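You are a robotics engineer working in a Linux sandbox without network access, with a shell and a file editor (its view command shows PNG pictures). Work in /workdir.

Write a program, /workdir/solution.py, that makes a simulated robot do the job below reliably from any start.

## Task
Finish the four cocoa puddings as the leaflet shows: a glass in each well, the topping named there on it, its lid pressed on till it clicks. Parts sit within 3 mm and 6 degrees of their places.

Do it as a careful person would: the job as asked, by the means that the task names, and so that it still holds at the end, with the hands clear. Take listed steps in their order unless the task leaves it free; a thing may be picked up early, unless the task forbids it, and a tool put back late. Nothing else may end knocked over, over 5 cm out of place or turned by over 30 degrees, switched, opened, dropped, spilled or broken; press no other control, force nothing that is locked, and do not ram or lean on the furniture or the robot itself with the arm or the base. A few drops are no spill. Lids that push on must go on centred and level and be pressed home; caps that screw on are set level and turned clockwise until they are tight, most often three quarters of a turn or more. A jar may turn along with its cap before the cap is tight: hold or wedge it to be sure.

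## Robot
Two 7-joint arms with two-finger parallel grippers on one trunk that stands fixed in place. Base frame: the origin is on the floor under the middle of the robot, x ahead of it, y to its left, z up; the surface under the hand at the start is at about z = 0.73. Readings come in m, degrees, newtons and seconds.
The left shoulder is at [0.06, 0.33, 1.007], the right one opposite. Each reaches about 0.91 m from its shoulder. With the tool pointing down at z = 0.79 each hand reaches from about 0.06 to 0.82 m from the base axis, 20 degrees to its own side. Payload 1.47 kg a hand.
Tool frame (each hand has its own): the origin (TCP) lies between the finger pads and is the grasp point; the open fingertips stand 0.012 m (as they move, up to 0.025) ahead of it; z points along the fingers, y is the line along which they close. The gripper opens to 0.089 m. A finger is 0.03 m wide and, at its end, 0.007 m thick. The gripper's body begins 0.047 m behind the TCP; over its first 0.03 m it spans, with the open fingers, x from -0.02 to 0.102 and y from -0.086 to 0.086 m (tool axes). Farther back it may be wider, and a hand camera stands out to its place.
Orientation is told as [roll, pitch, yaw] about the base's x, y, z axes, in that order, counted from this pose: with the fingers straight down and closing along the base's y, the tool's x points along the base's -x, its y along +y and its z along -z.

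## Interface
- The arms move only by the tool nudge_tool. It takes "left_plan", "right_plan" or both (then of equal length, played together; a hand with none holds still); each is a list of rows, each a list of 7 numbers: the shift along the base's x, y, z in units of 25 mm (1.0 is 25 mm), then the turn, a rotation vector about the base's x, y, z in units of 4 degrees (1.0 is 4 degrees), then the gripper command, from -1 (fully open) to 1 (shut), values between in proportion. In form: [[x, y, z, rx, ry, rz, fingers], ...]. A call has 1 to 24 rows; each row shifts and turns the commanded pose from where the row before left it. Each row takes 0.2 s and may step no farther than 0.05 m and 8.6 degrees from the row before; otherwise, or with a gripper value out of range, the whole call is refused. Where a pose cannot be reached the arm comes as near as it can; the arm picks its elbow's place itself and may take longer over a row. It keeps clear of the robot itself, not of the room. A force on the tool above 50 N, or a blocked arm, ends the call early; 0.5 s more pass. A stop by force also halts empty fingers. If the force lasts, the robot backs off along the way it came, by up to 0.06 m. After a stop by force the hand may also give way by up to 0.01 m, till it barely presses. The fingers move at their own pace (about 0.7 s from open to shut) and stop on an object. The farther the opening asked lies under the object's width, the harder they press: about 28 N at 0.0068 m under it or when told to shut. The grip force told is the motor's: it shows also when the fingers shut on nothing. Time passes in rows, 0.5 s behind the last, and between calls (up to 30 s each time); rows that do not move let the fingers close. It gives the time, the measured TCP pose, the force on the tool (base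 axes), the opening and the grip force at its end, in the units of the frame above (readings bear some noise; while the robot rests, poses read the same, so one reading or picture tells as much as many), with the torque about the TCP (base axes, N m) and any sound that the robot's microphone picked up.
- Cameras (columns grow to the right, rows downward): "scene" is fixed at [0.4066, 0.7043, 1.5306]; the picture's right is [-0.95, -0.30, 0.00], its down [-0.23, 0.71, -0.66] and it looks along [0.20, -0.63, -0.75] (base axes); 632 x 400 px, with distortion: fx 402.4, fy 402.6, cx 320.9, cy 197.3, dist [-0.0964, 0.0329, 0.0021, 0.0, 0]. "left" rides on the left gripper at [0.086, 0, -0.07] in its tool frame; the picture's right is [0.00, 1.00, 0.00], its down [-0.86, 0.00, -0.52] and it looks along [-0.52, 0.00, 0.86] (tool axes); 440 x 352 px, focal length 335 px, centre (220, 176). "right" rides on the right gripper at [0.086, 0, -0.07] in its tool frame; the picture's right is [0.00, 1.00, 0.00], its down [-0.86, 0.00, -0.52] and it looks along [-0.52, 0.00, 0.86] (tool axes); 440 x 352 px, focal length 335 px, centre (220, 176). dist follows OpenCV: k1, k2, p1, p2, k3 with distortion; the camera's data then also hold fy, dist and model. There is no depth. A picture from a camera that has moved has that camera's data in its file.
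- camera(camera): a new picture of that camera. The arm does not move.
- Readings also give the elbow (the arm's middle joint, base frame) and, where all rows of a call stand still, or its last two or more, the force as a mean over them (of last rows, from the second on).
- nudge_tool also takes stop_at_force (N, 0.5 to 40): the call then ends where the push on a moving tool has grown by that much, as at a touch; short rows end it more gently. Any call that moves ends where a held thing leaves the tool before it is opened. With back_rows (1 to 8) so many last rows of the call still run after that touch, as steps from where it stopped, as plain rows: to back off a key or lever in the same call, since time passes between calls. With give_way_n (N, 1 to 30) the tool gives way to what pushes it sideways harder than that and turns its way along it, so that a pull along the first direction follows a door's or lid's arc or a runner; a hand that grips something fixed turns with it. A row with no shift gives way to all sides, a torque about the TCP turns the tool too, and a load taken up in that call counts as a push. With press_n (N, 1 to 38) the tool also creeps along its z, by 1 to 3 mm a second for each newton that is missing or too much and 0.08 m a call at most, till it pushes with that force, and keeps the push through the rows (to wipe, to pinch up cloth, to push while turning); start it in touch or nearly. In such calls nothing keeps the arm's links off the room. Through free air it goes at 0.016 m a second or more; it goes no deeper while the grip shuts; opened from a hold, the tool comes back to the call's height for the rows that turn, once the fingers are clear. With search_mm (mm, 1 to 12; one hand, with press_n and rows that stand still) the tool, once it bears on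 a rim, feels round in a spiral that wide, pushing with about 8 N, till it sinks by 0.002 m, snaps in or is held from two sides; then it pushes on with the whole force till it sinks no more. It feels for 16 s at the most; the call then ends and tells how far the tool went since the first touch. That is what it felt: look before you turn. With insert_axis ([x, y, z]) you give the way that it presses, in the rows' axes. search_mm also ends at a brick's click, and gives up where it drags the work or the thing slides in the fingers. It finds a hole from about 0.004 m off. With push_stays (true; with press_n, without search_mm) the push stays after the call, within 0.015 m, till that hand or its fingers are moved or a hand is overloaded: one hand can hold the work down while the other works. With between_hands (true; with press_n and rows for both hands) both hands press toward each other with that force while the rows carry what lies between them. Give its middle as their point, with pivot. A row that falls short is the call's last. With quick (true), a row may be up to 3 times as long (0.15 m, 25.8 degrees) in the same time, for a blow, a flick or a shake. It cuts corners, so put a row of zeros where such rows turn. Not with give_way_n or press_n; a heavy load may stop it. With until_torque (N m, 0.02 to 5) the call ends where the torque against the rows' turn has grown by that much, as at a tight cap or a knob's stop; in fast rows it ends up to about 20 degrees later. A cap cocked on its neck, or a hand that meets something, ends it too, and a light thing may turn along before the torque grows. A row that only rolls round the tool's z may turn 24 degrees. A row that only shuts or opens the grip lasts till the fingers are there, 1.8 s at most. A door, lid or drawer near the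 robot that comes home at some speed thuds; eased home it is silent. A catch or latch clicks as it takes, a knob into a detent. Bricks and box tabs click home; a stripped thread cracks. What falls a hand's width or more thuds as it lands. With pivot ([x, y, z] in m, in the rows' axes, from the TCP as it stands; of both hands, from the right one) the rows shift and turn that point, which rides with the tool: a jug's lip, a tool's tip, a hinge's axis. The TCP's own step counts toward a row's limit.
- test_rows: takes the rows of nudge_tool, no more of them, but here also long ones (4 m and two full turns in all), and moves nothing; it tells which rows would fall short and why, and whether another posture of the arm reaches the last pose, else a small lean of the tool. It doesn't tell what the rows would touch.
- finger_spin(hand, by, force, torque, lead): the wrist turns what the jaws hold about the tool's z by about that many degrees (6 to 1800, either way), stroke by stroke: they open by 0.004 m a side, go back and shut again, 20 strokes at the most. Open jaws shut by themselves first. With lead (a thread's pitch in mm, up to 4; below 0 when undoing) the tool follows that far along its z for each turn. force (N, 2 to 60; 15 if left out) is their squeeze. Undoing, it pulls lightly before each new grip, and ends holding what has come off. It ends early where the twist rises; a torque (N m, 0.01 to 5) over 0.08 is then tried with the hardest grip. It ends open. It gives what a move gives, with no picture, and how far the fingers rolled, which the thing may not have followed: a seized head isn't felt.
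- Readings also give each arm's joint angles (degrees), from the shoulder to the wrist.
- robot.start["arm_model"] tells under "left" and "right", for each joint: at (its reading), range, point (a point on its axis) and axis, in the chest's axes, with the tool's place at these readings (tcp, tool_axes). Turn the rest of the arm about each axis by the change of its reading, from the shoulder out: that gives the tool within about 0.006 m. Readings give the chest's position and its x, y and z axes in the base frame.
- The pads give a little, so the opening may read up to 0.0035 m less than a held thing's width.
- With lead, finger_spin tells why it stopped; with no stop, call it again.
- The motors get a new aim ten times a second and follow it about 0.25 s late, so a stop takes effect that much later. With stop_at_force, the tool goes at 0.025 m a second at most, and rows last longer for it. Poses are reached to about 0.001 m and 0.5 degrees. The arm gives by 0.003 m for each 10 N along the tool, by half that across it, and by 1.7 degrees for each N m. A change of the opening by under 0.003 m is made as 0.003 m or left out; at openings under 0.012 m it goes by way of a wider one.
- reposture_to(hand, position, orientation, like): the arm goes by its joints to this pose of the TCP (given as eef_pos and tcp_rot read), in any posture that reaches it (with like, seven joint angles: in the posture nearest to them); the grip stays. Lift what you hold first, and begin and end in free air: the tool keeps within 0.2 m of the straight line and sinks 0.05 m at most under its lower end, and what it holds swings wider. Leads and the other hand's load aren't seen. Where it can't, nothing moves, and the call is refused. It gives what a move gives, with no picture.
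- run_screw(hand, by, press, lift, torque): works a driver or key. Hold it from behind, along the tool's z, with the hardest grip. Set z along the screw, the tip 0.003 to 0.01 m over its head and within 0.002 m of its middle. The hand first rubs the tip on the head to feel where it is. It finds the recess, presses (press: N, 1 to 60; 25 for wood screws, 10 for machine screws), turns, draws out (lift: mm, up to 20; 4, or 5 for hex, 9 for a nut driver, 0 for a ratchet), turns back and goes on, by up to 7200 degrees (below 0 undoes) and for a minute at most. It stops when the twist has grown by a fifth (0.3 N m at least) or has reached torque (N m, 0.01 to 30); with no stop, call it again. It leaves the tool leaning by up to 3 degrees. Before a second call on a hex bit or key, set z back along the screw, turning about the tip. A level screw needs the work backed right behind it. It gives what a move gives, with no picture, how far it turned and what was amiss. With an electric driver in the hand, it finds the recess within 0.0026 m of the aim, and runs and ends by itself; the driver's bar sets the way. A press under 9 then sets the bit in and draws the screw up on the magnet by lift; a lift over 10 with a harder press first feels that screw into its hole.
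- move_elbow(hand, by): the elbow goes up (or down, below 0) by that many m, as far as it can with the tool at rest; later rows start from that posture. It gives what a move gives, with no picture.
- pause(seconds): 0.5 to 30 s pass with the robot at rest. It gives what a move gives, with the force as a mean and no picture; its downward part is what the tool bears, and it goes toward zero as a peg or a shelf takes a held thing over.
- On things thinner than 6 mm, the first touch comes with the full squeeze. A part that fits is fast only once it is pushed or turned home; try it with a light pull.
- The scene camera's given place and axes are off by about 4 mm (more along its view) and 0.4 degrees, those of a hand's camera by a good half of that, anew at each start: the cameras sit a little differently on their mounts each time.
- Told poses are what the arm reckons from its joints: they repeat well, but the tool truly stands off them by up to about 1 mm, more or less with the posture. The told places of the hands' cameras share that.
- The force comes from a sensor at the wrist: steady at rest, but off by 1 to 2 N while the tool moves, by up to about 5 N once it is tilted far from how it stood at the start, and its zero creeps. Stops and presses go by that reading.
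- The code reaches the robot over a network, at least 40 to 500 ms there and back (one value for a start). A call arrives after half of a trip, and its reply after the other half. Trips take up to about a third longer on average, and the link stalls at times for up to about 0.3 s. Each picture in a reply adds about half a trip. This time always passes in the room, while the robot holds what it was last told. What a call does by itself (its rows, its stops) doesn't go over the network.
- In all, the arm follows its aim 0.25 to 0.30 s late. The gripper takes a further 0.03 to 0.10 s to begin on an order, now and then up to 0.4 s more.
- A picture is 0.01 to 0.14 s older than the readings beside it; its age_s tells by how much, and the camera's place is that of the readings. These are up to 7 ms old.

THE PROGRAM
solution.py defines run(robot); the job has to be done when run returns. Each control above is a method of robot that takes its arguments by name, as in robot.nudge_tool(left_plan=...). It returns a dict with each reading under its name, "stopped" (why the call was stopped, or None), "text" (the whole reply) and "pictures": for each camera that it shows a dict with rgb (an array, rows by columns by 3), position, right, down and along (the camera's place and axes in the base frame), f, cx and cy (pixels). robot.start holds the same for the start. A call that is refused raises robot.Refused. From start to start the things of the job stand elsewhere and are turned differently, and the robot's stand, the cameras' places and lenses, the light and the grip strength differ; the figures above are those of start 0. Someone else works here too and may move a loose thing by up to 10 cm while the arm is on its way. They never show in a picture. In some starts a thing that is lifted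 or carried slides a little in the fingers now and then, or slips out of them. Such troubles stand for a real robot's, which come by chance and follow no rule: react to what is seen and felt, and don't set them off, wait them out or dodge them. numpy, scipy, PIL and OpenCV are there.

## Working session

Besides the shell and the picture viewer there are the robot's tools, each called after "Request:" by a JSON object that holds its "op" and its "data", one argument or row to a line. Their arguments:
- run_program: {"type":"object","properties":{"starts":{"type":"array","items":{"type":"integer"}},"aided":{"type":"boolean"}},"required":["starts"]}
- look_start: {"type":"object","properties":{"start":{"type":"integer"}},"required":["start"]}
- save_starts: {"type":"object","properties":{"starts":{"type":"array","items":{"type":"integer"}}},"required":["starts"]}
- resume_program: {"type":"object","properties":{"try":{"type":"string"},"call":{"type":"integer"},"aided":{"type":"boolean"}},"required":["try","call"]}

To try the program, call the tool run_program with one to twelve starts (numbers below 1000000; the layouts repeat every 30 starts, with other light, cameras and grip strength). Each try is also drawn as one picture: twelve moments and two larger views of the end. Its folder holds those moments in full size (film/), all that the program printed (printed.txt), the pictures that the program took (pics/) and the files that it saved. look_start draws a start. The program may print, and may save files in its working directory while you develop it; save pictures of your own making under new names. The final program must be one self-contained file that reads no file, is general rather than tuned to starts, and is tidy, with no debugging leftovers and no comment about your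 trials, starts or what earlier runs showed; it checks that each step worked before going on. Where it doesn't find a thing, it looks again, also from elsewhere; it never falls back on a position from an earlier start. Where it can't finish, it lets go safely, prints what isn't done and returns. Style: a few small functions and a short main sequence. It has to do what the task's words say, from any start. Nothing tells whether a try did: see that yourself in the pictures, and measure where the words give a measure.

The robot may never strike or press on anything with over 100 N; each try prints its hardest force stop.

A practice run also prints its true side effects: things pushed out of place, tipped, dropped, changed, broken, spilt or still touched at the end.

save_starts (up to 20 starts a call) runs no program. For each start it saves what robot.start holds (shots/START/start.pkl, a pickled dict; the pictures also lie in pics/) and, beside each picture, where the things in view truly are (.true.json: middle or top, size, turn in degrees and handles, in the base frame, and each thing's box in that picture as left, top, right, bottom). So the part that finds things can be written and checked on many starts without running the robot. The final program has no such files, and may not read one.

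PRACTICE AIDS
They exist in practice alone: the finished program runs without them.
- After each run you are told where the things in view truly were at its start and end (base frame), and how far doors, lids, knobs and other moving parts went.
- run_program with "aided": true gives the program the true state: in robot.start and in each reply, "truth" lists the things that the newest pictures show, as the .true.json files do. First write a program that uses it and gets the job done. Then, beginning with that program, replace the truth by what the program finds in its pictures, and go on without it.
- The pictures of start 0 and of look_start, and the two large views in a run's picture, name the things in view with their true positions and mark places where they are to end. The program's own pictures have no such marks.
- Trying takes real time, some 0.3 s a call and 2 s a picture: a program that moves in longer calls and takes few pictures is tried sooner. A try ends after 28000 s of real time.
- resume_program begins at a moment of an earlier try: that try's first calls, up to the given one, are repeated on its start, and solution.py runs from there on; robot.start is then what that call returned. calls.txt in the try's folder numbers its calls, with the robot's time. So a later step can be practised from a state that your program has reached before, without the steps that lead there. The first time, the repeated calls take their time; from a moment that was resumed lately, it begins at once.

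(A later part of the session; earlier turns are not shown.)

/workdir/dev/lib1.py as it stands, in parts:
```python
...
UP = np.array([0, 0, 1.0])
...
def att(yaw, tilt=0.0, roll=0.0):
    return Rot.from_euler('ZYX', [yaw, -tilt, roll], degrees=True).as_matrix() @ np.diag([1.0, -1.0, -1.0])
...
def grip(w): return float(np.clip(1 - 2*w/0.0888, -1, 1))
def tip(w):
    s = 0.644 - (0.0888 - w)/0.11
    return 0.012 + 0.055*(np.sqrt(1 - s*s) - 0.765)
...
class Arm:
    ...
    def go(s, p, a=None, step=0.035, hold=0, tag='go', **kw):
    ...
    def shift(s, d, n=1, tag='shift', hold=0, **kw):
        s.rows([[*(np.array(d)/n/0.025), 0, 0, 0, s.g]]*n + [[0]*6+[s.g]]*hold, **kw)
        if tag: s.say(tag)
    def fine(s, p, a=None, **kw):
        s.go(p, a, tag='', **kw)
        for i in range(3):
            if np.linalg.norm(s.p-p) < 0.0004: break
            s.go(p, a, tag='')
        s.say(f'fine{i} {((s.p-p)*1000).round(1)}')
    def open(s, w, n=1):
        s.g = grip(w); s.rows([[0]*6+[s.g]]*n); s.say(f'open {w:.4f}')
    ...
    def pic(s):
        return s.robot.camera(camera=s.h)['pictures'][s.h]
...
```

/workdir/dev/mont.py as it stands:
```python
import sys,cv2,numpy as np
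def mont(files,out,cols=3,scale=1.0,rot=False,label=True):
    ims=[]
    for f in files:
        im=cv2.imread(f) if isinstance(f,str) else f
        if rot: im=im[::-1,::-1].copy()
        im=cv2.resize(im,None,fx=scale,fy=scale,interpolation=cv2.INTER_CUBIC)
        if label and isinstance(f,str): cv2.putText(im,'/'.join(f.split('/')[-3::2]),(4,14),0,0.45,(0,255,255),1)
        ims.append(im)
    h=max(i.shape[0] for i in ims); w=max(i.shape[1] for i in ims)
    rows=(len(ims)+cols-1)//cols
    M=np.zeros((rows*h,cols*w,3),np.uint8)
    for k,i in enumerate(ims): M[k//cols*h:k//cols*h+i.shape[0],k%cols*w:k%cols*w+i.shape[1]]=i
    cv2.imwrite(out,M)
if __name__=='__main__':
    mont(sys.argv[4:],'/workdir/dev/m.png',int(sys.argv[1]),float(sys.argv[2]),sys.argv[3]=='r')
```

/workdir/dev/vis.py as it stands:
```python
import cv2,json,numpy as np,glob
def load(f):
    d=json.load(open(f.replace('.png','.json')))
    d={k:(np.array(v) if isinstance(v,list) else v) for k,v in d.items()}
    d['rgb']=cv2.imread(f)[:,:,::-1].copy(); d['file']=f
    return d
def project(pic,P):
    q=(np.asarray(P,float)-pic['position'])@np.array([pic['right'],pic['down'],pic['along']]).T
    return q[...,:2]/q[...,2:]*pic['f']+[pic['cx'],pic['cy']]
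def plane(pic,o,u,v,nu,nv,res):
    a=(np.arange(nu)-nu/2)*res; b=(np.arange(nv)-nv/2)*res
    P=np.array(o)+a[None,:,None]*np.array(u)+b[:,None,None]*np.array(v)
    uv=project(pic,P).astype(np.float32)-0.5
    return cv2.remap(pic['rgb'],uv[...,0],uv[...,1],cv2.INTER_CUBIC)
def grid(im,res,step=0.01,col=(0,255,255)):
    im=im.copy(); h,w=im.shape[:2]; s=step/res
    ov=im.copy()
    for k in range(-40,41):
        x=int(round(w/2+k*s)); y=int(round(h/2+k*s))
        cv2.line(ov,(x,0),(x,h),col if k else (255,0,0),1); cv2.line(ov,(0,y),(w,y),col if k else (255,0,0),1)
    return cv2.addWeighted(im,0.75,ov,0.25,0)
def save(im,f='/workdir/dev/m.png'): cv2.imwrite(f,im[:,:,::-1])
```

```bash
cd /workdir; cut -c1-200 runs/007_start22/printed.txt | head -75; python3 dev/mont.py 5 0.9 n $(ls runs/007_start22/pics/*left.png | sed -n 2,20p)
```

```text
home l 3.2 [0.4999, 0.3303, 1.0001] [ 0.  30.9  0. ] F [0.1, -0.1, 0.1] w 0.0887 0.1 q [-37 -32  36 147  36  32 -26]  
home r 6.5 [0.5, -0.3302, 0.9995] [-0.  30.9 -0.1] F [-0.2, 0.3, 0.4] w 0.0887 0.1 q [-37 -32  37 147  36  32 -26]  
go l 8.0 [0.6008, 0.2491, 0.9004] [-10.1  25.1   0.1] F [0.4, -0.5, 0.3] w 0.0887 0.0 q [-47  11  54 130 -22  19  15]  
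[0, 0, 0] l 8.8 [0.6002, 0.2497, 0.9] [-10.2  25.2   0.1] F [0.1, -0.2, 0.3] w 0.0887 0.2 q [-47  11  54 131 -22  19  14]  
[0.0005, 0, 0] l 9.6 [0.6003, 0.2497, 0.9001] [-10.2  25.2   0.1] F [0.1, -0.3, 0.3] w 0.0887 0.1 q [-47  11  54 131 -22  19  14]  
[0.0005, 0, 0] l 10.3 [0.6012, 0.2491, 0.9003] [-10.2  25.2   0.1] F [0.3, -0.1, 0.3] w 0.0887 0.1 q [-46  12  54 130 -22  19  15]  
[0.0005, 0, 0] l 11.1 [0.601, 0.2491, 0.9002] [-10.2  25.2   0.1] F [0.2, -0.1, 0.3] w 0.0887 0.1 q [-46  12  54 130 -22  19  15]  
[0, 0.0005, 0] l 11.9 [0.6014, 0.2505, 0.9002] [-10.2  25.2   0.1] F [0.0, -0.1, 0.3] w 0.0887 0.0 q [-46  12  54 130 -22  19  14]  
[0, 0.0005, 0] l 12.6 [0.6014, 0.2503, 0.9002] [-10.2  25.2   0.1] F [0.1, -0.1, 0.3] w 0.0887 0.0 q [-46  12  54 130 -22  19  14]  
[0, 0, -0.0005] l 13.4 [0.6014, 0.2503, 0.8991] [-10.2  25.2   0.1] F [0.1, -0.1, 0.5] w 0.0887 0.1 q [-46  12  54 130 -23  19  15]  
[0, 0, -0.0005] l 14.2 [0.6014, 0.2502, 0.899] [-10.2  25.2   0.1] F [0.2, -0.2, 0.4] w 0.0887 0.0 q [-46  12  54 130 -23  19  15]  
[-0.0005, 0, 0] l 14.9 [0.6014, 0.2502, 0.8991] [-10.2  25.2   0.1] F [0.2, -0.2, 0.4] w 0.0887 0.0 q [-46  12  54 130 -23  19  15]  
[0, 0, 0] l 15.7 [0.6014, 0.2502, 0.8991] [-10.2  25.2   0.1] F [0.1, -0.3, 0.5] w 0.0887 0.1 q [-46  12  54 130 -23  19  15]  
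[0, 0, -0.002] l 16.5 [0.6004, 0.2508, 0.8973] [-10.2  25.2   0.1] F [0.1, -0.4, 0.3] w 0.0887 0.1 q [-46  12  53 131 -23  18  15]  
[0, 0, -0.002] l 17.2 [0.6006, 0.2508, 0.895] [-10.1  25.2   0.1] F [0.1, -0.4, 0.3] w 0.0887 0.0 q [-46  12  53 131 -24  18  15]  
[0, 0, 0] l 18.0 [0.6005, 0.2507, 0.8951] [-10.2  25.2   0.1] F [0.1, -0.3, 0.3] w 0.0887 0.0 q [-46  12  53 131 -24  18  15]  
go l 19.1 [0.549, 0.2335, 0.8792] [-10.1  25.1   0. ] F [0.0, -0.1, 0.3] w 0.0699 0.0 q [-51   2  62 142 -10  12   9]  
fine2 [0.6 0.6 0.1] l 22.9 [0.5497, 0.2346, 0.835] [-10.1  24.9   0.2] F [0.2, -0.1, 0.2] w 0.0699 0.0 q [-34  12  40 140 -41   8  33]  
go l 24.8 [0.5488, 0.234, 0.7996] [-9.9 24.8 -0.3] F [0.2, -0.3, 0.4] w 0.0699 0.0 q [-21  17  24 138 -58   3  48]  
open 0.0520 l 25.8 [0.5489, 0.2342, 0.7997] [-9.9 24.8 -0.3] F [0.3, 0.3, 0.4] w 0.0519 0.0 q [-21  17  24 138 -58   3  48]  
open 0.0490 l 27.1 [0.5488, 0.2342, 0.7997] [-9.9 24.8 -0.3] F [0.1, -0.2, 0.3] w 0.0513 16.0 q [-21  17  24 138 -58   3  48]  
open 0.0450 l 27.9 [0.5488, 0.2342, 0.7998] [-9.9 24.8 -0.3] F [0.0, -0.2, 0.2] w 0.0513 27.4 q [-21  17  24 138 -58   3  48]  
shift l 29.4 [0.5485, 0.2343, 0.8899] [-10.   24.8  -0.2] F [0.3, -0.2, 0.0] w 0.0447 0.0 q [-54  -1  66 142   2  14   0] stopped in row 3 (left hand): the held thing left the tool; the commanded pose
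go l 31.5 [0.6677, 0.0231, 0.8902] [-24.8  24.8  -0.1] F [-0.1, -0.4, 0.4] w 0.0447 0.1 q [ -9  39  43  96 -44  35  30]  
fine2 [-0.7  0.2 -0.1] l 35.2 [0.6669, 0.0237, 0.8198] [-24.8  25.1  -0.4] F [0.0, -0.3, 0.1] w 0.0447 0.1 q [ -4  44  36  97 -50  27  35]  
shift l 36.4 [0.667, 0.0236, 0.818] [-24.7  25.1  -0.4] F [0.2, -0.2, 0.1] w 0.0447 0.1 q [ -4  44  36  97 -50  27  35]  
shift l 37.6 [0.6671, 0.0234, 0.8162] [-24.7  25.1  -0.4] F [0.2, -0.3, 0.1] w 0.0447 0.0 q [ -4  44  35  97 -51  27  35]  
shift l 38.8 [0.667, 0.0237, 0.8139] [-24.7  25.1  -0.4] F [0.0, -0.1, 0.1] w 0.0447 0.1 q [ -4  44  35  97 -51  26  35]  
shift l 39.9 [0.667, 0.0238, 0.8119] [-24.7  25.1  -0.4] F [0.2, -0.2, 0.2] w 0.0447 0.1 q [ -4  45  35  97 -51  26  35]  
shift l 41.1 [0.667, 0.0236, 0.8101] [-24.7  25.1  -0.4] F [0.4, -0.1, 0.4] w 0.0447 0.1 q [ -4  45  35  97 -51  26  36]  
shift l 42.2 [0.6669, 0.0236, 0.8082] [-24.7  25.1  -0.4] F [0.2, -0.1, 0.3] w 0.0447 0.0 q [ -4  45  34  97 -51  26  36]  
shift l 43.4 [0.6671, 0.0236, 0.8062] [-24.7  25.1  -0.4] F [0.1, -0.2, 0.3] w 0.0447 0.0 q [ -4  45  34  97 -51  26  36]  
shift l 44.6 [0.6672, 0.0236, 0.8042] [-24.7  25.1  -0.4] F [0.3, -0.4, 0.1] w 0.0447 0.0 q [ -3  45  34  97 -52  25  36]  
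shift l 45.8 [0.6672, 0.0237, 0.802] [-24.7  25.1  -0.4] F [0.2, -0.2, 0.3] w 0.0447 0.1 q [ -3  46  34  97 -52  25  36]  
shift l 46.9 [0.6671, 0.0234, 0.8002] [-24.7  25.1  -0.4] F [0.0, -0.2, 0.1] w 0.0447 0.1 q [ -3  46  34  97 -52  25  36]  
shift l 48.1 [0.667, 0.0236, 0.7982] [-24.7  25.1  -0.4] F [0.2, 0.0, 0.2] w 0.0447 0.1 q [ -3  46  33  97 -52  25  36]  
shift l 49.2 [0.6672, 0.0237, 0.7963] [-24.7  25.1  -0.4] F [0.3, -0.1, 0.2] w 0.0447 0.2 q [ -3  46  33  96 -52  25  36]  
open 0.0620 l 50.2 [0.6671, 0.0238, 0.7962] [-24.8  24.8  -0.4] F [0.1, 0.0, 0.1] w 0.0621 0.0 q [ -3  46  33  96 -52  25  36]  
shift l 51.2 [0.6672, 0.0237, 0.836] [-24.8  24.8  -0.4] F [0.0, -0.2, 0.2] w 0.0621 0.0 q [ -6  43  38  97 -50  30  34]  
shift l 52.2 [0.6671, 0.0236, 0.8958] [-24.8  24.8  -0.4] F [0.3, -0.1, 0.0] w 0.0615 0.0 q [ -9  38  43  96 -43  35  29]  
go l 54.4 [0.6611, 0.2338, 0.8804] [-10.2  14.9  -0.1] F [0.2, 0.1, 0.3] w 0.0696 0.0 q [-31  30  45 106 -32  40  20]  
fine2 [-0.1 -0.   0.4] l 57.0 [0.6613, 0.2336, 0.8361] [-10.4  15.1   0.1] F [0.1, -0.1, 0.2] w 0.0699 0.0 q [-28  34  40 108 -36  35  22]  
go l 59.0 [0.6612, 0.2331, 0.8006] [-10.1  14.7  -0.2] F [0.2, 0.2, 0.2] w 0.0699 0.2 q [-26  38  38 107 -40  32  26]  
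open 0.0520 l 59.9 [0.6613, 0.2334, 0.8008] [-10.1  14.7  -0.1] F [0.4, 0.6, 0.7] w 0.0519 0.1 q [-26  38  38 107 -40  32  26]  
open 0.0490 l 60.7 [0.6613, 0.2334, 0.8008] [-10.1  14.7  -0.1] F [0.3, 0.5, 0.5] w 0.0516 18.8 q [-26  38  38 107 -40  32  26]  
open 0.0450 l 62.0 [0.6613, 0.2334, 0.8009] [-10.1  14.7  -0.1] F [0.2, 0.2, 0.3] w 0.0516 27.2 q [-26  38  38 107 -40  32  26]  
shift l 63.1 [0.6605, 0.234, 0.89] [-10.   14.6  -0.2] F [0.3, -0.2, -1.6] w 0.0516 27.6 q [-31  29  46 106 -30  42  19]  
go l 64.6 [0.6731, 0.1108, 0.8919] [-24.7  15.1  -0.1] F [-0.2, 0.0, -1.9] w 0.0516 28.0 q [-18  38  47  94 -36  47  16]  
fine2 [-0.6 -0.6 -0. ] l 68.1 [0.6706, 0.11, 0.8207] [-24.8  15.    0.2] F [0.0, -0.1, -1.8] w 0.0516 27.2 q [-15  43  41  96 -40  39  19]  
shift l 69.4 [0.6703, 0.1102, 0.8188] [-24.8  14.9   0.2] F [-0.1, 0.0, -1.7] w 0.0516 27.2 q [-14  43  41  96 -40  39  19]  
shift l 70.5 [0.6702, 0.11, 0.8171] [-24.8  14.9   0.2] F [0.0, 0.1, -1.8] w 0.0516 27.7 q [-14  44  41  96 -41  39  20]  
shift l 71.7 [0.6704, 0.1101, 0.8143] [-24.8  14.9   0.2] F [0.0, 0.0, -1.7] w 0.0516 27.8 q [-14  44  40  96 -41  38  20]  
shift l 72.9 [0.6703, 0.1103, 0.8136] [-24.8  15.    0.2] F [-0.6, 0.7, 0.4] w 0.0516 27.3 q [-14  44  40  97 -41  38  20]  
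shift l 74.0 [0.6702, 0.1105, 0.8134] [-24.8  15.1   0.1] F [-1.8, 1.5, 3.4] w 0.0516 27.5 q [-14  44  40  97 -41  38  20]  
shift l 75.2 [0.6702, 0.1106, 0.8133] [-24.8  15.1   0.1] F [-3.4, 2.3, 6.3] w 0.0516 27.3 q [-14  44  40  97 -41  38  20]  
shift l 76.4 [0.6701, 0.1107, 0.8132] [-24.8  15.1   0.1] F [-5.3, 3.4, 9.2] w 0.0516 27.6 q [-16  45  42  97 -42  39  20]  
open 0.0620 l 77.9 [0.6705, 0.1104, 0.8132] [-24.8  15.2   0.2] F [-0.2, -0.1, 0.3] w 0.0621 0.0 q [-15  44  42  97 -42  39  20]  
shift l 78.9 [0.67, 0.1103, 0.8469] [-24.8  15.2   0.2] F [-0.1, 0.0, -0.1] w 0.0621 0.0 q [-17  41  44  96 -40  42  19]  
shift l 79.9 [0.6697, 0.111, 0.9065] [-24.8  15.2   0.2] F [0.0, 0.3, -0.2] w 0.0615 0.0 q [-19  36  48  94 -34  48  15]  
go l 82.1 [0.6652, 0.3205, 0.8812] [-10.   -0.2  -0.1] F [-0.5, 0.5, -0.6] w 0.0699 0.0 q [-32  39  44  88 -28  65   8]  
fine1 [-0.3  0.  -0.1] l 84.0 [0.6647, 0.321, 0.8361] [-10.1   0.2  -0.2] F [-0.3, 0.2, -0.1] w 0.0699 0.0 q [-31  42  42  91 -30  59   9]  
go l 86.0 [0.6653, 0.3213, 0.8008] [-10.    0.3   0.3] F [0.1, 0.1, 0.1] w 0.0699 0.1 q [-30  44  39  92 -33  55  10]  
open 0.0520 l 87.0 [0.6653, 0.3215, 0.8007] [-10.    0.3   0.3] F [0.1, 0.3, 0.1] w 0.0519 0.3 q [-30  44  39  92 -33  55  10]  
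open 0.0490 l 88.2 [0.6653, 0.3216, 0.8008] [-10.    0.3   0.3] F [0.1, 0.1, 0.0] w 0.0516 18.6 q [-30  44  39  92 -33  55  10]  
open 0.0450 l 89.0 [0.6653, 0.3216, 0.8008] [-10.    0.3   0.3] F [0.1, 0.2, 0.1] w 0.0516 27.1 q [-30  44  39  92 -33  55  10]  
shift l 90.3 [0.6656, 0.3216, 0.8909] [-10.   -0.    0.2] F [0.3, 0.0, -1.9] w 0.0513 27.3 q [-32  38  44  88 -28  66   7]  
go l 92.9 [0.5815, 0.0205, 0.8919] [-24.8   0.1  -0.2] F [0.0, -0.1, -2.0] w 0.0513 27.7 q [ -5  40  49  87 -31  67  24]  
fine2 [-0.2 -0.2 -0.2] l 96.5 [0.5818, 0.0208, 0.821] [-25.2  -0.5   0.4] F [0.2, 0.1, -2.2] w 0.0513 28.0 q [ -3  45  44  90 -35  60  26]  
shift l 97.7 [0.5823, 0.0207, 0.8199] [-25.3  -0.5   0.4] F [-0.1, 0.0, -2.0] w 0.0513 27.9 q [ -4  46  46  90 -37  61  27]  
shift l 98.9 [0.582, 0.0202, 0.8186] [-25.3  -0.4   0.3] F [-1.6, 0.2, 1.6] w 0.0513 27.8 q [ -4  46  46  90 -37  60  27]  
shift l 100.1 [0.5817, 0.0202, 0.8183] [-25.3  -0.4   0.4] F [-2.2, 0.9, 3.7] w 0.0513 27.4 q [ -4  46  46  90 -37  60  27]  
shift l 101.2 [0.5815, 0.0201, 0.8182] [-25.2  -0.4   0.5] F [-3.7, 2.2, 7.0] w 0.0513 27.4 q [ -4  46  46  90 -37  60  27]  
shift l 102.4 [0.5816, 0.0203, 0.8182] [-25.2  -0.4   0.5] F [-5.3, 3.6, 10.6] w 0.0513 27.8 q [ -4  46  46  90 -37  60  27]  
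open 0.0620 l 103.9 [0.5819, 0.0206, 0.8183] [-25.3  -0.5   0.4] F [0.3, 0.1, -0.2] w 0.0621 0.0 q [ -4  46  45  90 -36  60  27]  
shift l 104.9 [0.5817, 0.0206, 0.8511] [-25.2  -0.4   0.3] F [-0.2, 0.3, -0.2] w 0.0621 0.1 q [ -4  43  47  89 -34  64  26]  
```

View /workdir/dev/m.png

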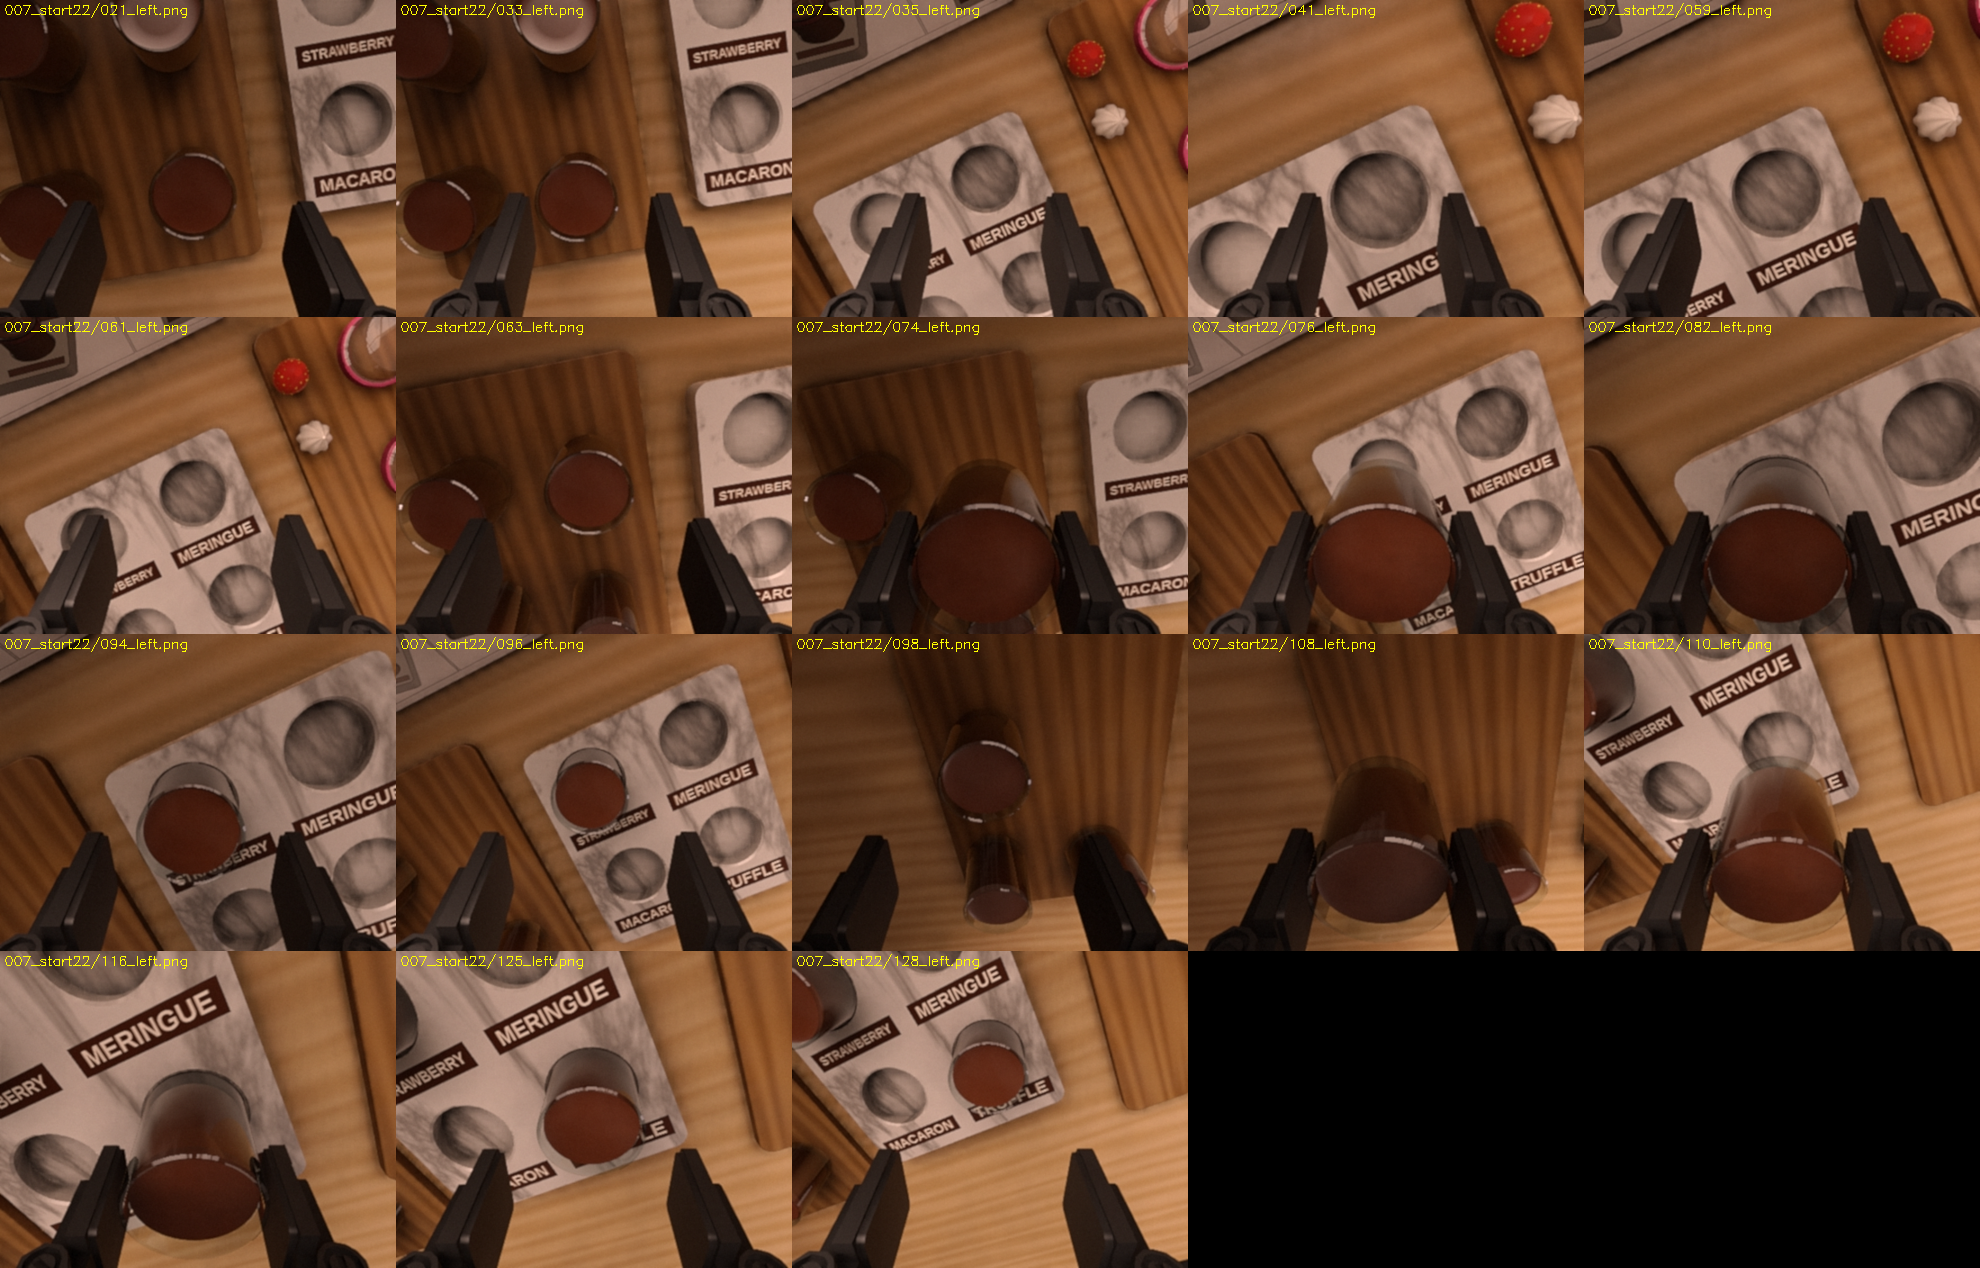

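```bash
cd /workdir; cat > dev/exp5.py <<'E'
def truth(robot, h, names):
    r = robot.camera(camera=h)
    for t in r.get('truth', []) if isinstance(r.get('truth'), list) else r['truth']['things']:
        if any(n in t['name'] for n in names) and t['centre'][2] > 0.765: print('   T', t['name'], t['centre'], 'tilt', t['tilt'], t['foot_top_z'])
def run(robot):
    L, Rr = Arm(robot, 'left'), Arm(robot, 'right')
    L.go([0.5, 0.33, 0.95], (0, 20), tag='')
    for p, wl, tilt, w, h0, yaw in [((0.724, -0.087, 0.74), (0.673, 0.110), 25, 0.025, 0.003, 10), ((0.672, -0.087, 0.74), (0.579, 0.021), 25, 0.024, 0.003, 0)]:
        a = (yaw, tilt); R = att(*a)
        def tcp(b, a):
            R = att(*a); out = np.array([np.cos(np.radians(a[0])), np.sin(np.radians(a[0])), 0])
            return np.array(b) + UP*h0 - out*0.005 - R @ [-0.0155, 0, tip(w)-0.0005]
        Rr.g = grip(0.04)
        Rr.go(tcp(p, a) + [0, 0, 0.08], a, tag='')
        Rr.fine(tcp(p, a) + [0, 0, 0.03], a); Rr.pic()
        Rr.fine(tcp(p, a), a)
        Rr.open(w+0.002); Rr.open(w-0.001); Rr.open(w-0.004)
        Rr.shift([0, 0, 0.10], 3); Rr.pic()
        a = (35, tilt)
        t = (*wl, 0.802)
        Rr.go(tcp(t, a) + [0, 0, 0.03], a, tag=''); Rr.pic()
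        Rr.fine(tcp(t, a), a); Rr.pic()
        for i in range(12):
            Rr.shift([0, 0, -0.001], hold=2, tag='')
            print(round((Rr.p - tcp(t, a))[2]*1000, 1), Rr.r['right_contact_force'], end='; ')
            if Rr.r['right_contact_force'][2] > 1.5: break
        Rr.pic()
        Rr.open(w+0.004)
        Rr.shift([0, 0, 0.04], 2, tag=''); truth(robot, 'right', ['straw', 'merin'])
        Rr.shift([0, 0, 0.03], 2, tag='')
    for p, wl, tilt, off in [((0.715, -0.159, 0.74), (0.673, 0.110), 25, 0), ((0.615, -0.158, 0.74), (0.579, 0.021), 10, 0.002)]:
        a = (10, tilt); w = 0.051; h0 = 0.010
        def tcp(b, a):
            R = att(*a); out = np.array([np.cos(np.radians(a[0])), np.sin(np.radians(a[0])), 0])
            return np.array(b) + UP*h0 - out*0.012 - R @ [-0.0155, 0, tip(w)-0.0005]
        Rr.g = grip(0.07)
        Rr.go(tcp(p, a) + [0, 0, 0.08], a, tag='')
        Rr.fine(tcp(p, a) + [0, 0, 0.03], a); Rr.pic()
        Rr.fine(tcp(p, a), a)
        Rr.open(w+0.001); Rr.open(w-0.003); Rr.open(w-0.007)
        Rr.shift([0, 0, 0.12], 3); Rr.pic()
        a = (35, tilt)
        t = (wl[0]+off, wl[1], 0.802)
        Rr.go(tcp(t, a) + [0, 0, 0.035], a, tag=''); Rr.pic()
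        Rr.fine(tcp(t, a) + [0, 0, 0.003], a); Rr.pic()
        for i in range(16):
            Rr.shift([0, 0, -0.0015], hold=2, tag='')
            print(round((Rr.p - tcp(t, a))[2]*1000, 1), Rr.r['right_contact_force'], Rr.r.get('heard', ''), end='; ')
            if Rr.r['right_contact_force'][2] > 32: break
        truth(robot, 'right', ['lid'])
        Rr.open(w+0.012)
        Rr.shift([0, 0, 0.04], 2, tag=''); truth(robot, 'right', ['lid'])
        Rr.shift([0, 0, 0.03], 2, tag='')
E
cat dev/lib1.py dev/exp5.py > solution.py
```

```text
(no output)
```

Request:
{"op": "resume_program", "data": {
  "try": "runs/007_start22",
  "call": 109,
  "aided": true
}}

```text
start 22: the program ran to its end; ended at 254 s after 150 calls; force stops 0; side effects: pud strawberry broken; picture: runs/008_start22/film.png
truly, at the start (base frame, m): marble serving block middle [0.615, 0.065, 0.743], turned -90.0 degrees; glass of cocoa pudding middle [0.555, 0.331, 0.771], turned -19.0 degrees; strawberry middle [0.724, -0.087, 0.752], turned 169.0 degrees; glass of cocoa pudding middle [0.555, 0.233, 0.771], turned -90.0 degrees; meringue middle [0.672, -0.087, 0.752], turned 26.0 degrees; glass of cocoa pudding middle [0.665, 0.321, 0.771], turned -90.0 degrees; pistachio macaron middle [0.578, -0.353, 0.739], turned -55.0 degrees; glass of cocoa pudding middle [0.665, 0.233, 0.771], turned -90.0 degrees; chocolate truffle middle [0.653, -0.346, 0.741], turned -117.0 degrees; dome lid middle [0.615, -0.158, 0.757], turned -91.0 degrees; dome lid middle [0.585, -0.246, 0.757], turned -157.0 degrees; dome lid middle [0.715, -0.159, 0.757], turned -91.0 degrees; dome lid middle [0.781, -0.283, 0.753], turned 112.0 degrees; topping board middle [0.614, -0.2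, 0.735], turned -91.0 degrees; glass board middle [0.615, 0.277, 0.735], turned -90.0 degrees
truly, at the end (base frame, m): marble serving block middle [0.615, 0.065, 0.743], turned -90.0 degrees; glass of cocoa pudding middle [0.55, 0.242, 0.771], turned -87.0 degrees; meringue middle [0.579, 0.023, 0.806], turned 59.0 degrees; glass of cocoa pudding middle [0.58, 0.022, 0.771], turned -108.0 degrees; pistachio macaron middle [0.578, -0.353, 0.739], turned -55.0 degrees; glass of cocoa pudding middle [0.673, 0.11, 0.771], turned -108.0 degrees; chocolate truffle middle [0.653, -0.346, 0.741], turned -117.0 degrees; dome lid middle [0.58, 0.022, 0.811], turned -67.0 degrees; dome lid middle [0.585, -0.246, 0.757], turned -157.0 degrees; dome lid middle [0.673, 0.11, 0.812], turned -67.0 degrees; dome lid middle [0.781, -0.283, 0.753], turned 112.0 degrees; glass board middle [0.615, 0.277, 0.735], turned -90.0 degrees; topping board middle [0.614, -0.2, 0.735], turned -91.0 degrees; pudding leaflet middle [0.887, 0.065, 0.863], turned -90.0 degrees
[-24  37  47  98 -48  36  36]  
fine2 [0.1 0.1 0.1] r 191.2 [0.6672, 0.106, 0.8415] [35.2 24.9 -0.6] F [-0.3, -0.2, 0.4] w 0.0513 27.7 q [  6  58  45  74 -55  42  29]  
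1.7 [-0.1, -0.3, 0.4] ; 0.0 [0.1, -0.2, 0.5] ; -1.3 [-0.2, -0.4, 0.3] ; -3.1 [0.1, -0.2, 0.5] ; -4.2 [0.0, -0.2, 0.5] ; -6.2 [0.2, -0.8, 0.5] ; -7.0 [0.8, -1.2, 1.0] ; -7.1 [0.1, -1.7, 3.3] ; -7.2 [-0.5, -2.2, 4.5] ; -7.1 [-1.1, -2.7, 5.7] ; -7.1 [-1.3, -3.6, 8.1] ; -7.2 [-1.7, -4.0, 9.2] ; -7.2 [-2.7, -4.9, 11.4] ; -7.2 [-3.5, -5.6, 12.7] ; -7.2 [-4.3, -6.1, 14.8] ; -7.3 [-4.1, -5.5, 15.7] ;    T dome lid [0.674, 0.111, 0.812] tilt 0 [0.795, 0.829]
open 0.0630 r 211.8 [0.6674, 0.1055, 0.831] [35.2 25.5 -0.7] F [-0.4, -0.2, 0.5] w 0.0632 0.1 q [  7  58  44  75 -56  40  30]  
   T dome lid [0.673, 0.11, 0.812] tilt 0 [0.795, 0.829]
fine1 [-0.4  0.1  0.1] r 217.7 [0.6141, -0.158, 0.8043] [10.2  9.7  0.1] F [-0.3, 0.1, 0.4] w 0.0705 0.1 q [-24  38  46 109 -44  41  36]  
fine2 [-1.  -0.5 -0.4] r 221.0 [0.6135, -0.1586, 0.7738] [10.3 10.1 -0.2] F [-0.7, 0.0, 0.6] w 0.0705 0.1 q [-22  40  42 109 -47  37  39]  
open 0.0520 r 222.0 [0.6136, -0.1586, 0.7737] [10.2 10.1 -0.2] F [-0.5, -0.1, 0.5] w 0.0525 0.1 q [-22  41  42 109 -47  37  39]  
open 0.0480 r 223.2 [0.6136, -0.1585, 0.774] [10.3 10.1 -0.3] F [-0.4, -0.1, 0.6] w 0.0496 6.4 q [-22  40  42 109 -47  37  39]  
open 0.0440 r 224.7 [0.6141, -0.1583, 0.7742] [10.3 10.2 -0.3] F [0.5, -0.1, 2.9] w 0.0481 14.3 q [-22  41  42 109 -47  37  39]  
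shift r 225.9 [0.614, -0.1588, 0.8938] [10.2 10.1 -0.3] F [0.4, 0.2, 0.0] w 0.0481 13.9 q [-30  29  54 107 -34  50  30]  
fine2 [-1.   0.3  0.4] r 231.2 [0.5796, 0.021, 0.8396] [35.1 10.2 -0.1] F [-0.7, 0.1, 0.3] w 0.0519 27.8 q [ -7  44  51  96 -44  50  25]  
1.3 [-0.4, -0.1, 0.3] ; 0.2 [-0.5, 0.0, 0.4] ; -1.2 [-0.6, -0.4, 2.1] ; -3.5 [-0.7, -0.5, 0.4] ; -4.5 [-0.4, 0.2, 0.5] ; -6.0 [-1.0, -0.2, 0.1] ; -6.4 [-1.0, -0.5, 2.5] ; -6.4 [-1.2, -0.9, 3.8] ; -6.6 [-1.9, -1.6, 5.5] ; -6.7 [-3.3, -2.6, 8.8] ; -6.7 [-3.9, -3.5, 10.4] ; -6.8 [-4.3, -3.5, 13.0] ; -6.8 [-5.8, -5.1, 15.3] ; -7.2 [-6.3, -5.2, 17.8] ; -7.3 [-6.9, -5.8, 19.2] ; -8.3 [-8.2, -7.3, 21.8] snap;    T dome lid [0.581, 0.023, 0.811] tilt 1 [0.794, 0.829]
   T dome lid [0.673, 0.11, 0.812] tilt 0 [0.795, 0.829]
open 0.0630 r 251.8 [0.5792, 0.0211, 0.8277] [35.3 10.4 -0.3] F [-0.3, 0.0, 0.3] w 0.0629 0.1 q [ -7  45  51  97 -46  49  26]  
   T dome lid [0.58, 0.022, 0.811] tilt 0 [0.794, 0.827]
   T dome lid [0.673, 0.11, 0.812] tilt 0 [0.795, 0.829]
```

```bash
cd /workdir; cut -c1-420 runs/008_start22/printed.txt | sed 's/ q \[[^]]*\]//' | head -34; python3 dev/mont.py 5 0.9 n $(ls runs/008_start22/pics/*right.png | tail -25)
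```

```text
fine1 [ 0.2 -0.3  0. ] r 114.9 [0.723, -0.0875, 0.8016] [10.  24.8 -0.2] F [0.2, -0.2, 0.6] w 0.0403 0.0  
fine2 [-0.7  0.1  1. ] r 118.2 [0.7221, -0.0871, 0.7726] [ 9.9 25.1  0.3] F [0.1, 0.0, 0.3] w 0.0403 0.1  
open 0.0270 r 119.2 [0.7222, -0.0872, 0.7725] [ 9.8 25.1  0.3] F [0.1, 0.1, 0.4] w 0.0273 0.0  
open 0.0240 r 120.5 [0.7221, -0.0872, 0.7727] [ 9.9 25.1  0.3] F [0.1, 0.0, 0.2] w 0.0273 0.5  
open 0.0210 r 121.5 [0.7221, -0.0872, 0.7727] [ 9.9 25.1  0.3] F [0.3, -0.1, 0.5] w 0.0223 4.4  
shift r 122.6 [0.722, -0.0879, 0.8722] [ 9.9 25.1  0.3] F [-0.1, -0.4, -0.3] w 0.0223 4.1  
fine2 [-0.9  1.4  0.8] r 129.5 [0.6711, 0.1107, 0.8344] [34.8 25.1 -0.2] F [-0.1, 0.3, 0.5] w 0.0223 4.2  
-0.4 [-0.2, -0.1, 0.3]; -1.3 [-0.2, 0.1, 0.3]; -2.7 [-0.3, -0.1, 0.3]; -3.5 [0.0, 0.1, 0.4]; -4.6 [-0.3, -0.2, 0.4]; -5.6 [-0.1, -0.1, 0.2]; -6.7 [-0.1, -0.2, 0.1]; -7.2 [-0.1, 0.0, 1.1]; -7.1 [-0.1, -0.4, 2.6]; open 0.0290 r 141.1 [0.6716, 0.1094, 0.8239] [34.8 25.  -0.1] F [0.4, -1.1, 0.1] w 0.0287 0.1  
   T strawberry [0.671, 0.112, 0.806] tilt 0 [0.794, 0.818]
fine2 [ 0.2 -0.1 -0.1] r 149.8 [0.671, -0.0871, 0.8015] [-0.2 25.1  0. ] F [-0.5, -0.1, 0.4] w 0.04 0.0  
fine2 [-0.2  0.4  1.3] r 153.1 [0.6706, -0.0866, 0.7729] [ 0.3 25.1  0. ] F [-0.3, -0.1, 0.6] w 0.04 0.0  
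open 0.0260 r 154.0 [0.6706, -0.0863, 0.7717] [ 0.3 25.1  0. ] F [-0.2, -0.3, 0.2] w 0.0261 0.2  
open 0.0230 r 154.8 [0.6706, -0.0863, 0.7717] [ 0.3 25.1  0. ] F [-0.2, -0.4, 0.3] w 0.0241 1.0  
open 0.0200 r 156.3 [0.6706, -0.0863, 0.7717] [ 0.3 25.1  0. ] F [-0.2, -0.5, 0.2] w 0.0223 7.0  
shift r 157.4 [0.6709, -0.0865, 0.8714] [ 0.3 25.  -0. ] F [0.1, 0.2, 0.5] w 0.0223 6.8  
fine0 [0.2 0.2 0.1] r 159.9 [0.5782, 0.0205, 0.8337] [34.9 24.9  0.3] F [-0.4, -0.1, 0.5] w 0.0223 7.3  
-1.2 [0.1, -0.3, 0.5]; -2.3 [0.0, -0.1, 0.5]; -3.0 [0.1, -0.2, 0.6]; -4.1 [-0.1, -0.2, 0.3]; -5.1 [-0.3, -0.1, 0.2]; -6.3 [-0.4, -0.1, 0.4]; -7.0 [-0.3, -0.3, 0.3]; -8.0 [-0.1, -0.3, 1.6]; open 0.0280 r 170.9 [0.578, 0.0203, 0.8252] [34.9 24.9  0.2] F [-0.3, -0.1, 0.6] w 0.0275 0.0  
   T strawberry [0.671, 0.112, 0.806] tilt 0 [0.794, 0.818]
   T meringue [0.579, 0.022, 0.806] tilt 0 [0.794, 0.818]
fine2 [-0.4  1.2  0. ] r 178.2 [0.7075, -0.1591, 0.8064] [10.1 24.8  0.1] F [-0.9, 0.3, 0.5] w 0.0696 0.1  
fine2 [-0.1  0.3 -0.6] r 181.5 [0.7078, -0.16, 0.7758] [ 9.7 25.2  0.2] F [-0.3, -0.2, 0.5] w 0.0696 0.1  
open 0.0520 r 182.6 [0.7079, -0.1601, 0.7759] [ 9.9 24.9 -0.3] F [-0.1, -0.2, 0.5] w 0.0516 0.1  
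open 0.0480 r 183.4 [0.7079, -0.16, 0.7763] [ 9.9 24.9 -0.3] F [-0.2, -0.1, 1.4] w 0.0493 6.7  
open 0.0440 r 184.7 [0.7072, -0.1608, 0.7766] [ 9.9 25.  -0.1] F [-0.3, -0.4, 0.7] w 0.0476 12.6  
shift r 186.1 [0.7075, -0.1602, 0.8965] [ 9.9 25.  -0.1] F [-0.2, -0.1, 0.3] w 0.0476 13.2  
fine2 [0.1 0.1 0.1] r 191.2 [0.6672, 0.106, 0.8415] [35.2 24.9 -0.6] F [-0.3, -0.2, 0.4] w 0.0513 27.7  
1.7 [-0.1, -0.3, 0.4] ; 0.0 [0.1, -0.2, 0.5] ; -1.3 [-0.2, -0.4, 0.3] ; -3.1 [0.1, -0.2, 0.5] ; -4.2 [0.0, -0.2, 0.5] ; -6.2 [0.2, -0.8, 0.5] ; -7.0 [0.8, -1.2, 1.0] ; -7.1 [0.1, -1.7, 3.3] ; -7.2 [-0.5, -2.2, 4.5] ; -7.1 [-1.1, -2.7, 5.7] ; -7.1 [-1.3, -3.6, 8.1] ; -7.2 [-1.7, -4.0, 9.2] ; -7.2 [-2.7, -4.9, 11.4] ; -7.2 [-3.5, -5.6, 12.7] ; -7.2 [-4.3, -6.1, 14.8] ; -7.3 [-4.1, -5.5, 15.7] ;    T dome lid [0.674, 0.
open 0.0630 r 211.8 [0.6674, 0.1055, 0.831] [35.2 25.5 -0.7] F [-0.4, -0.2, 0.5] w 0.0632 0.1  
   T dome lid [0.673, 0.11, 0.812] tilt 0 [0.795, 0.829]
fine1 [-0.4  0.1  0.1] r 217.7 [0.6141, -0.158, 0.8043] [10.2  9.7  0.1] F [-0.3, 0.1, 0.4] w 0.0705 0.1  
fine2 [-1.  -0.5 -0.4] r 221.0 [0.6135, -0.1586, 0.7738] [10.3 10.1 -0.2] F [-0.7, 0.0, 0.6] w 0.0705 0.1  
open 0.0520 r 222.0 [0.6136, -0.1586, 0.7737] [10.2 10.1 -0.2] F [-0.5, -0.1, 0.5] w 0.0525 0.1  
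open 0.0480 r 223.2 [0.6136, -0.1585, 0.774] [10.3 10.1 -0.3] F [-0.4, -0.1, 0.6] w 0.0496 6.4  
open 0.0440 r 224.7 [0.6141, -0.1583, 0.7742] [10.3 10.2 -0.3] F [0.5, -0.1, 2.9] w 0.0481 14.3  
```

View /workdir/dev/m.png

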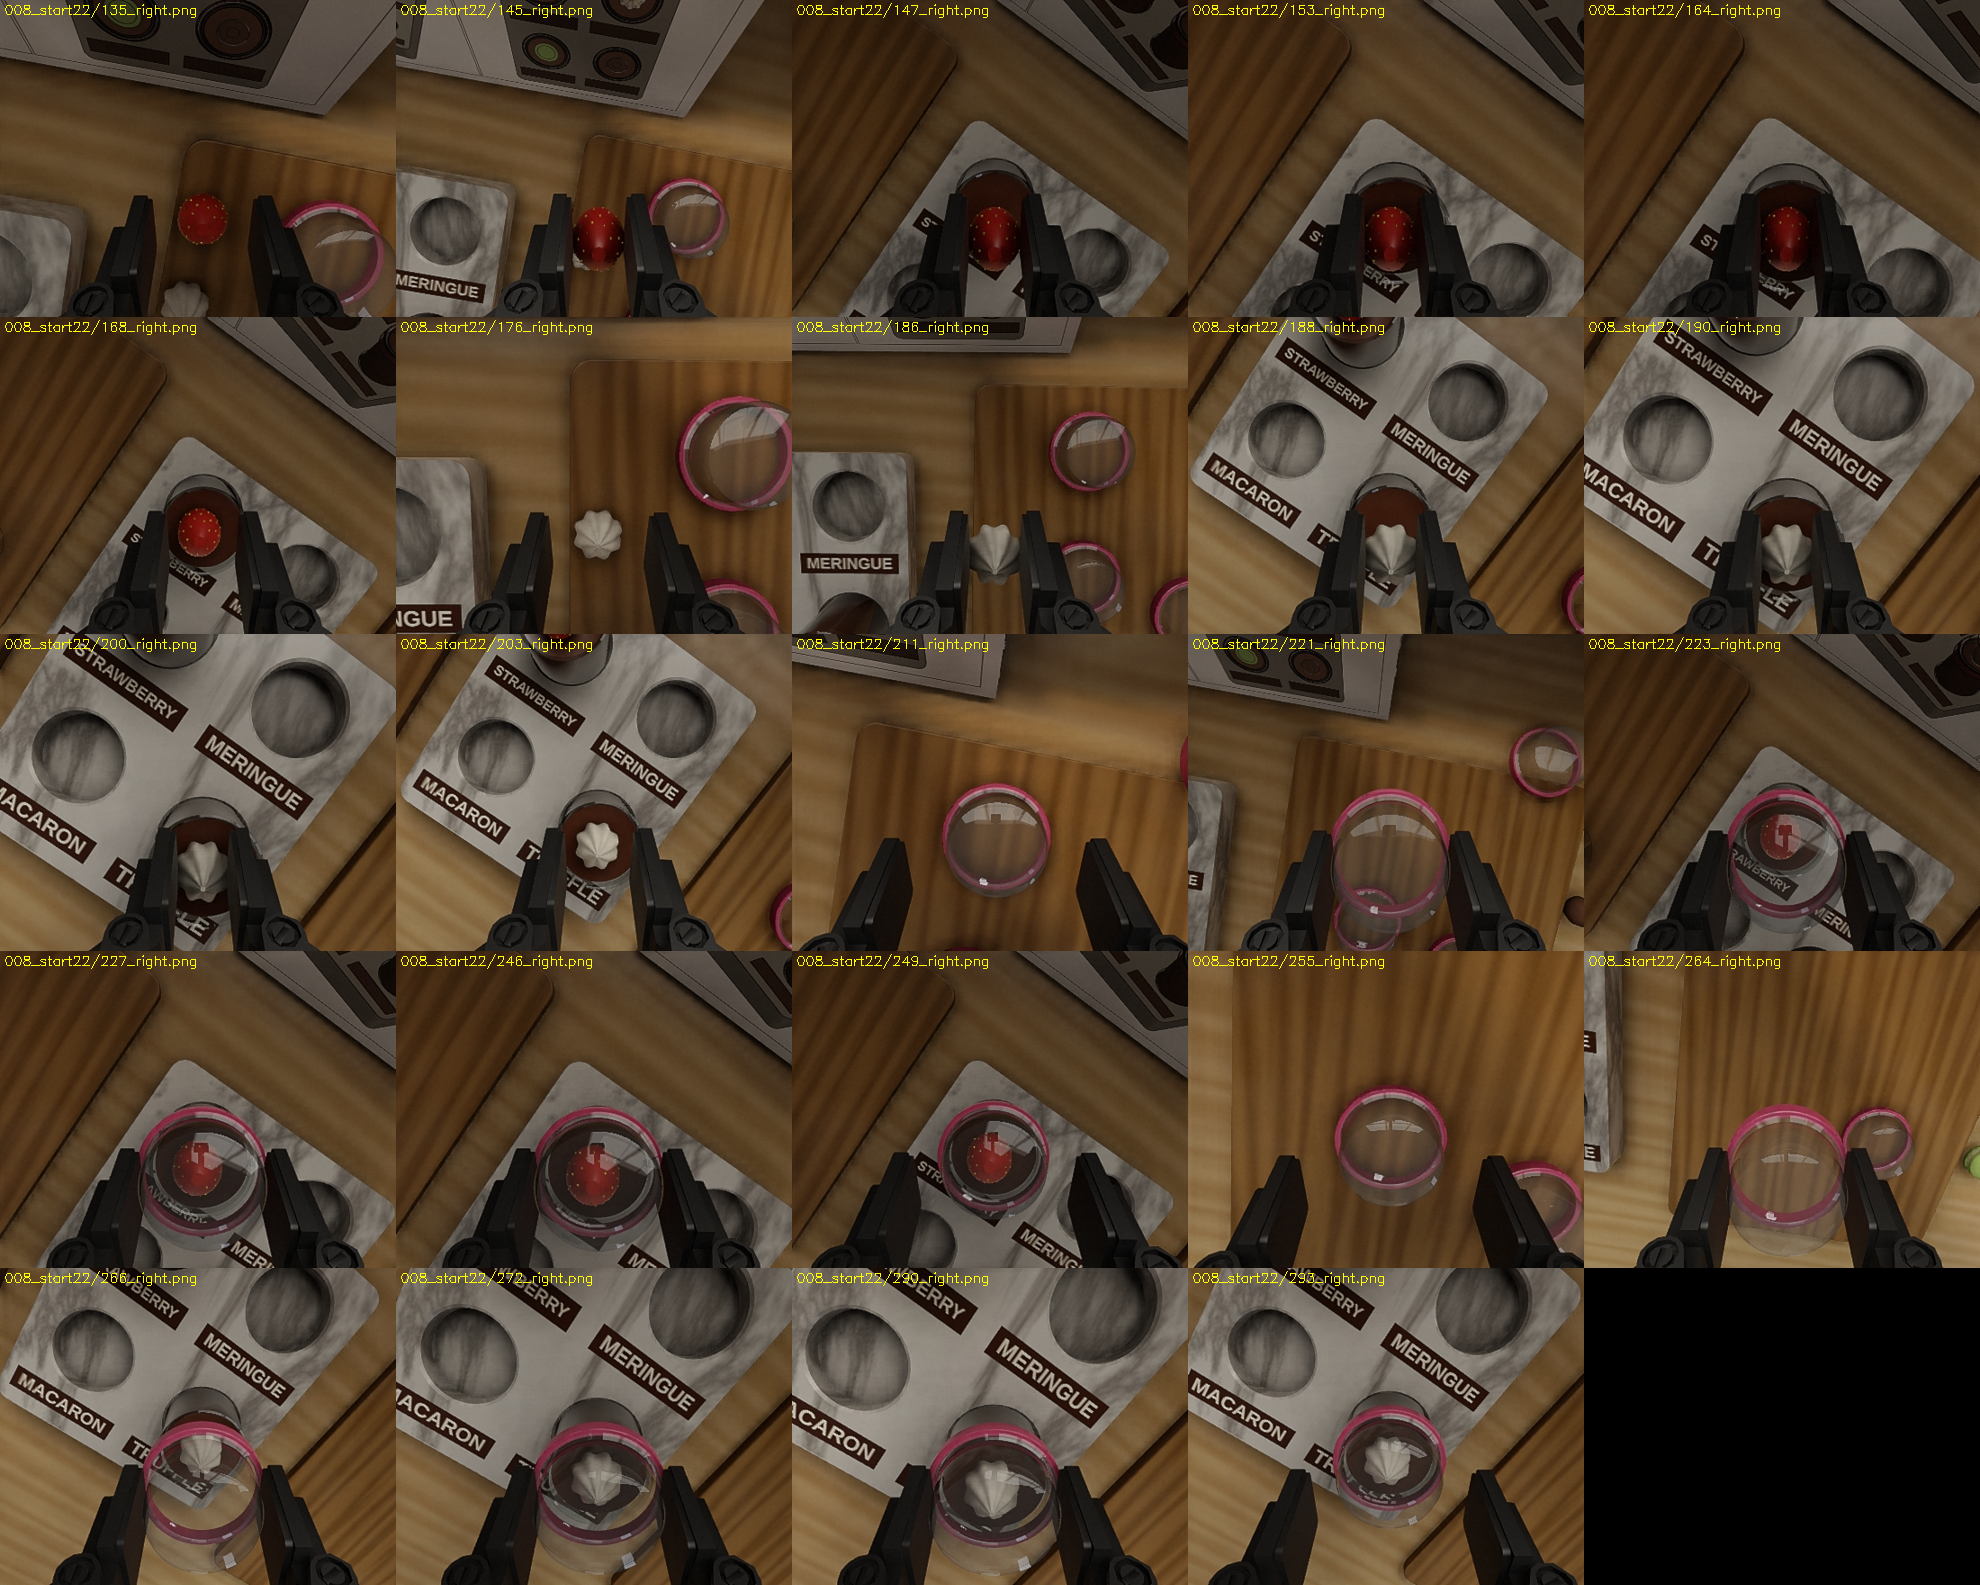

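```bash
cd /workdir; ls runs/006_start0/pics/*right.png | xargs -n1 basename | tr '\n' ' '; python3 - <<'E'
import sys; sys.path.insert(0,'dev')
from vis import *
fs=sorted(glob.glob('runs/006_start0/pics/*right.png'))[1:4]+[f'runs/008_start22/pics/{n}_right.png' for n in (135,145,168,176,186,203)]
fs=fs[:2]+['runs/006_start0/pics/056_left.png']+fs[3:]
o=[]
for f in fs:
    im=load(f)['rgb']; im=(255*(im/255.)**0.7).astype(np.uint8)
    c=im[190:340,145:295] if 'right' in f else im[202:352,85:235]
    o.append(cv2.resize(c,None,fx=3,fy=3,interpolation=cv2.INTER_CUBIC))
save(np.vstack([np.hstack(o[:3]),np.hstack(o[3:6]),np.hstack(o[6:])]))
E
```

```text
000_right.png 015_right.png 022_right.png 038_right.png 047_right.png 054_right.png 069_right.png 075_right.png 082_right.png 098_right.png 107_right.png 114_right.png 129_right.png 138_right.png 145_right.png 159_right.png 
```

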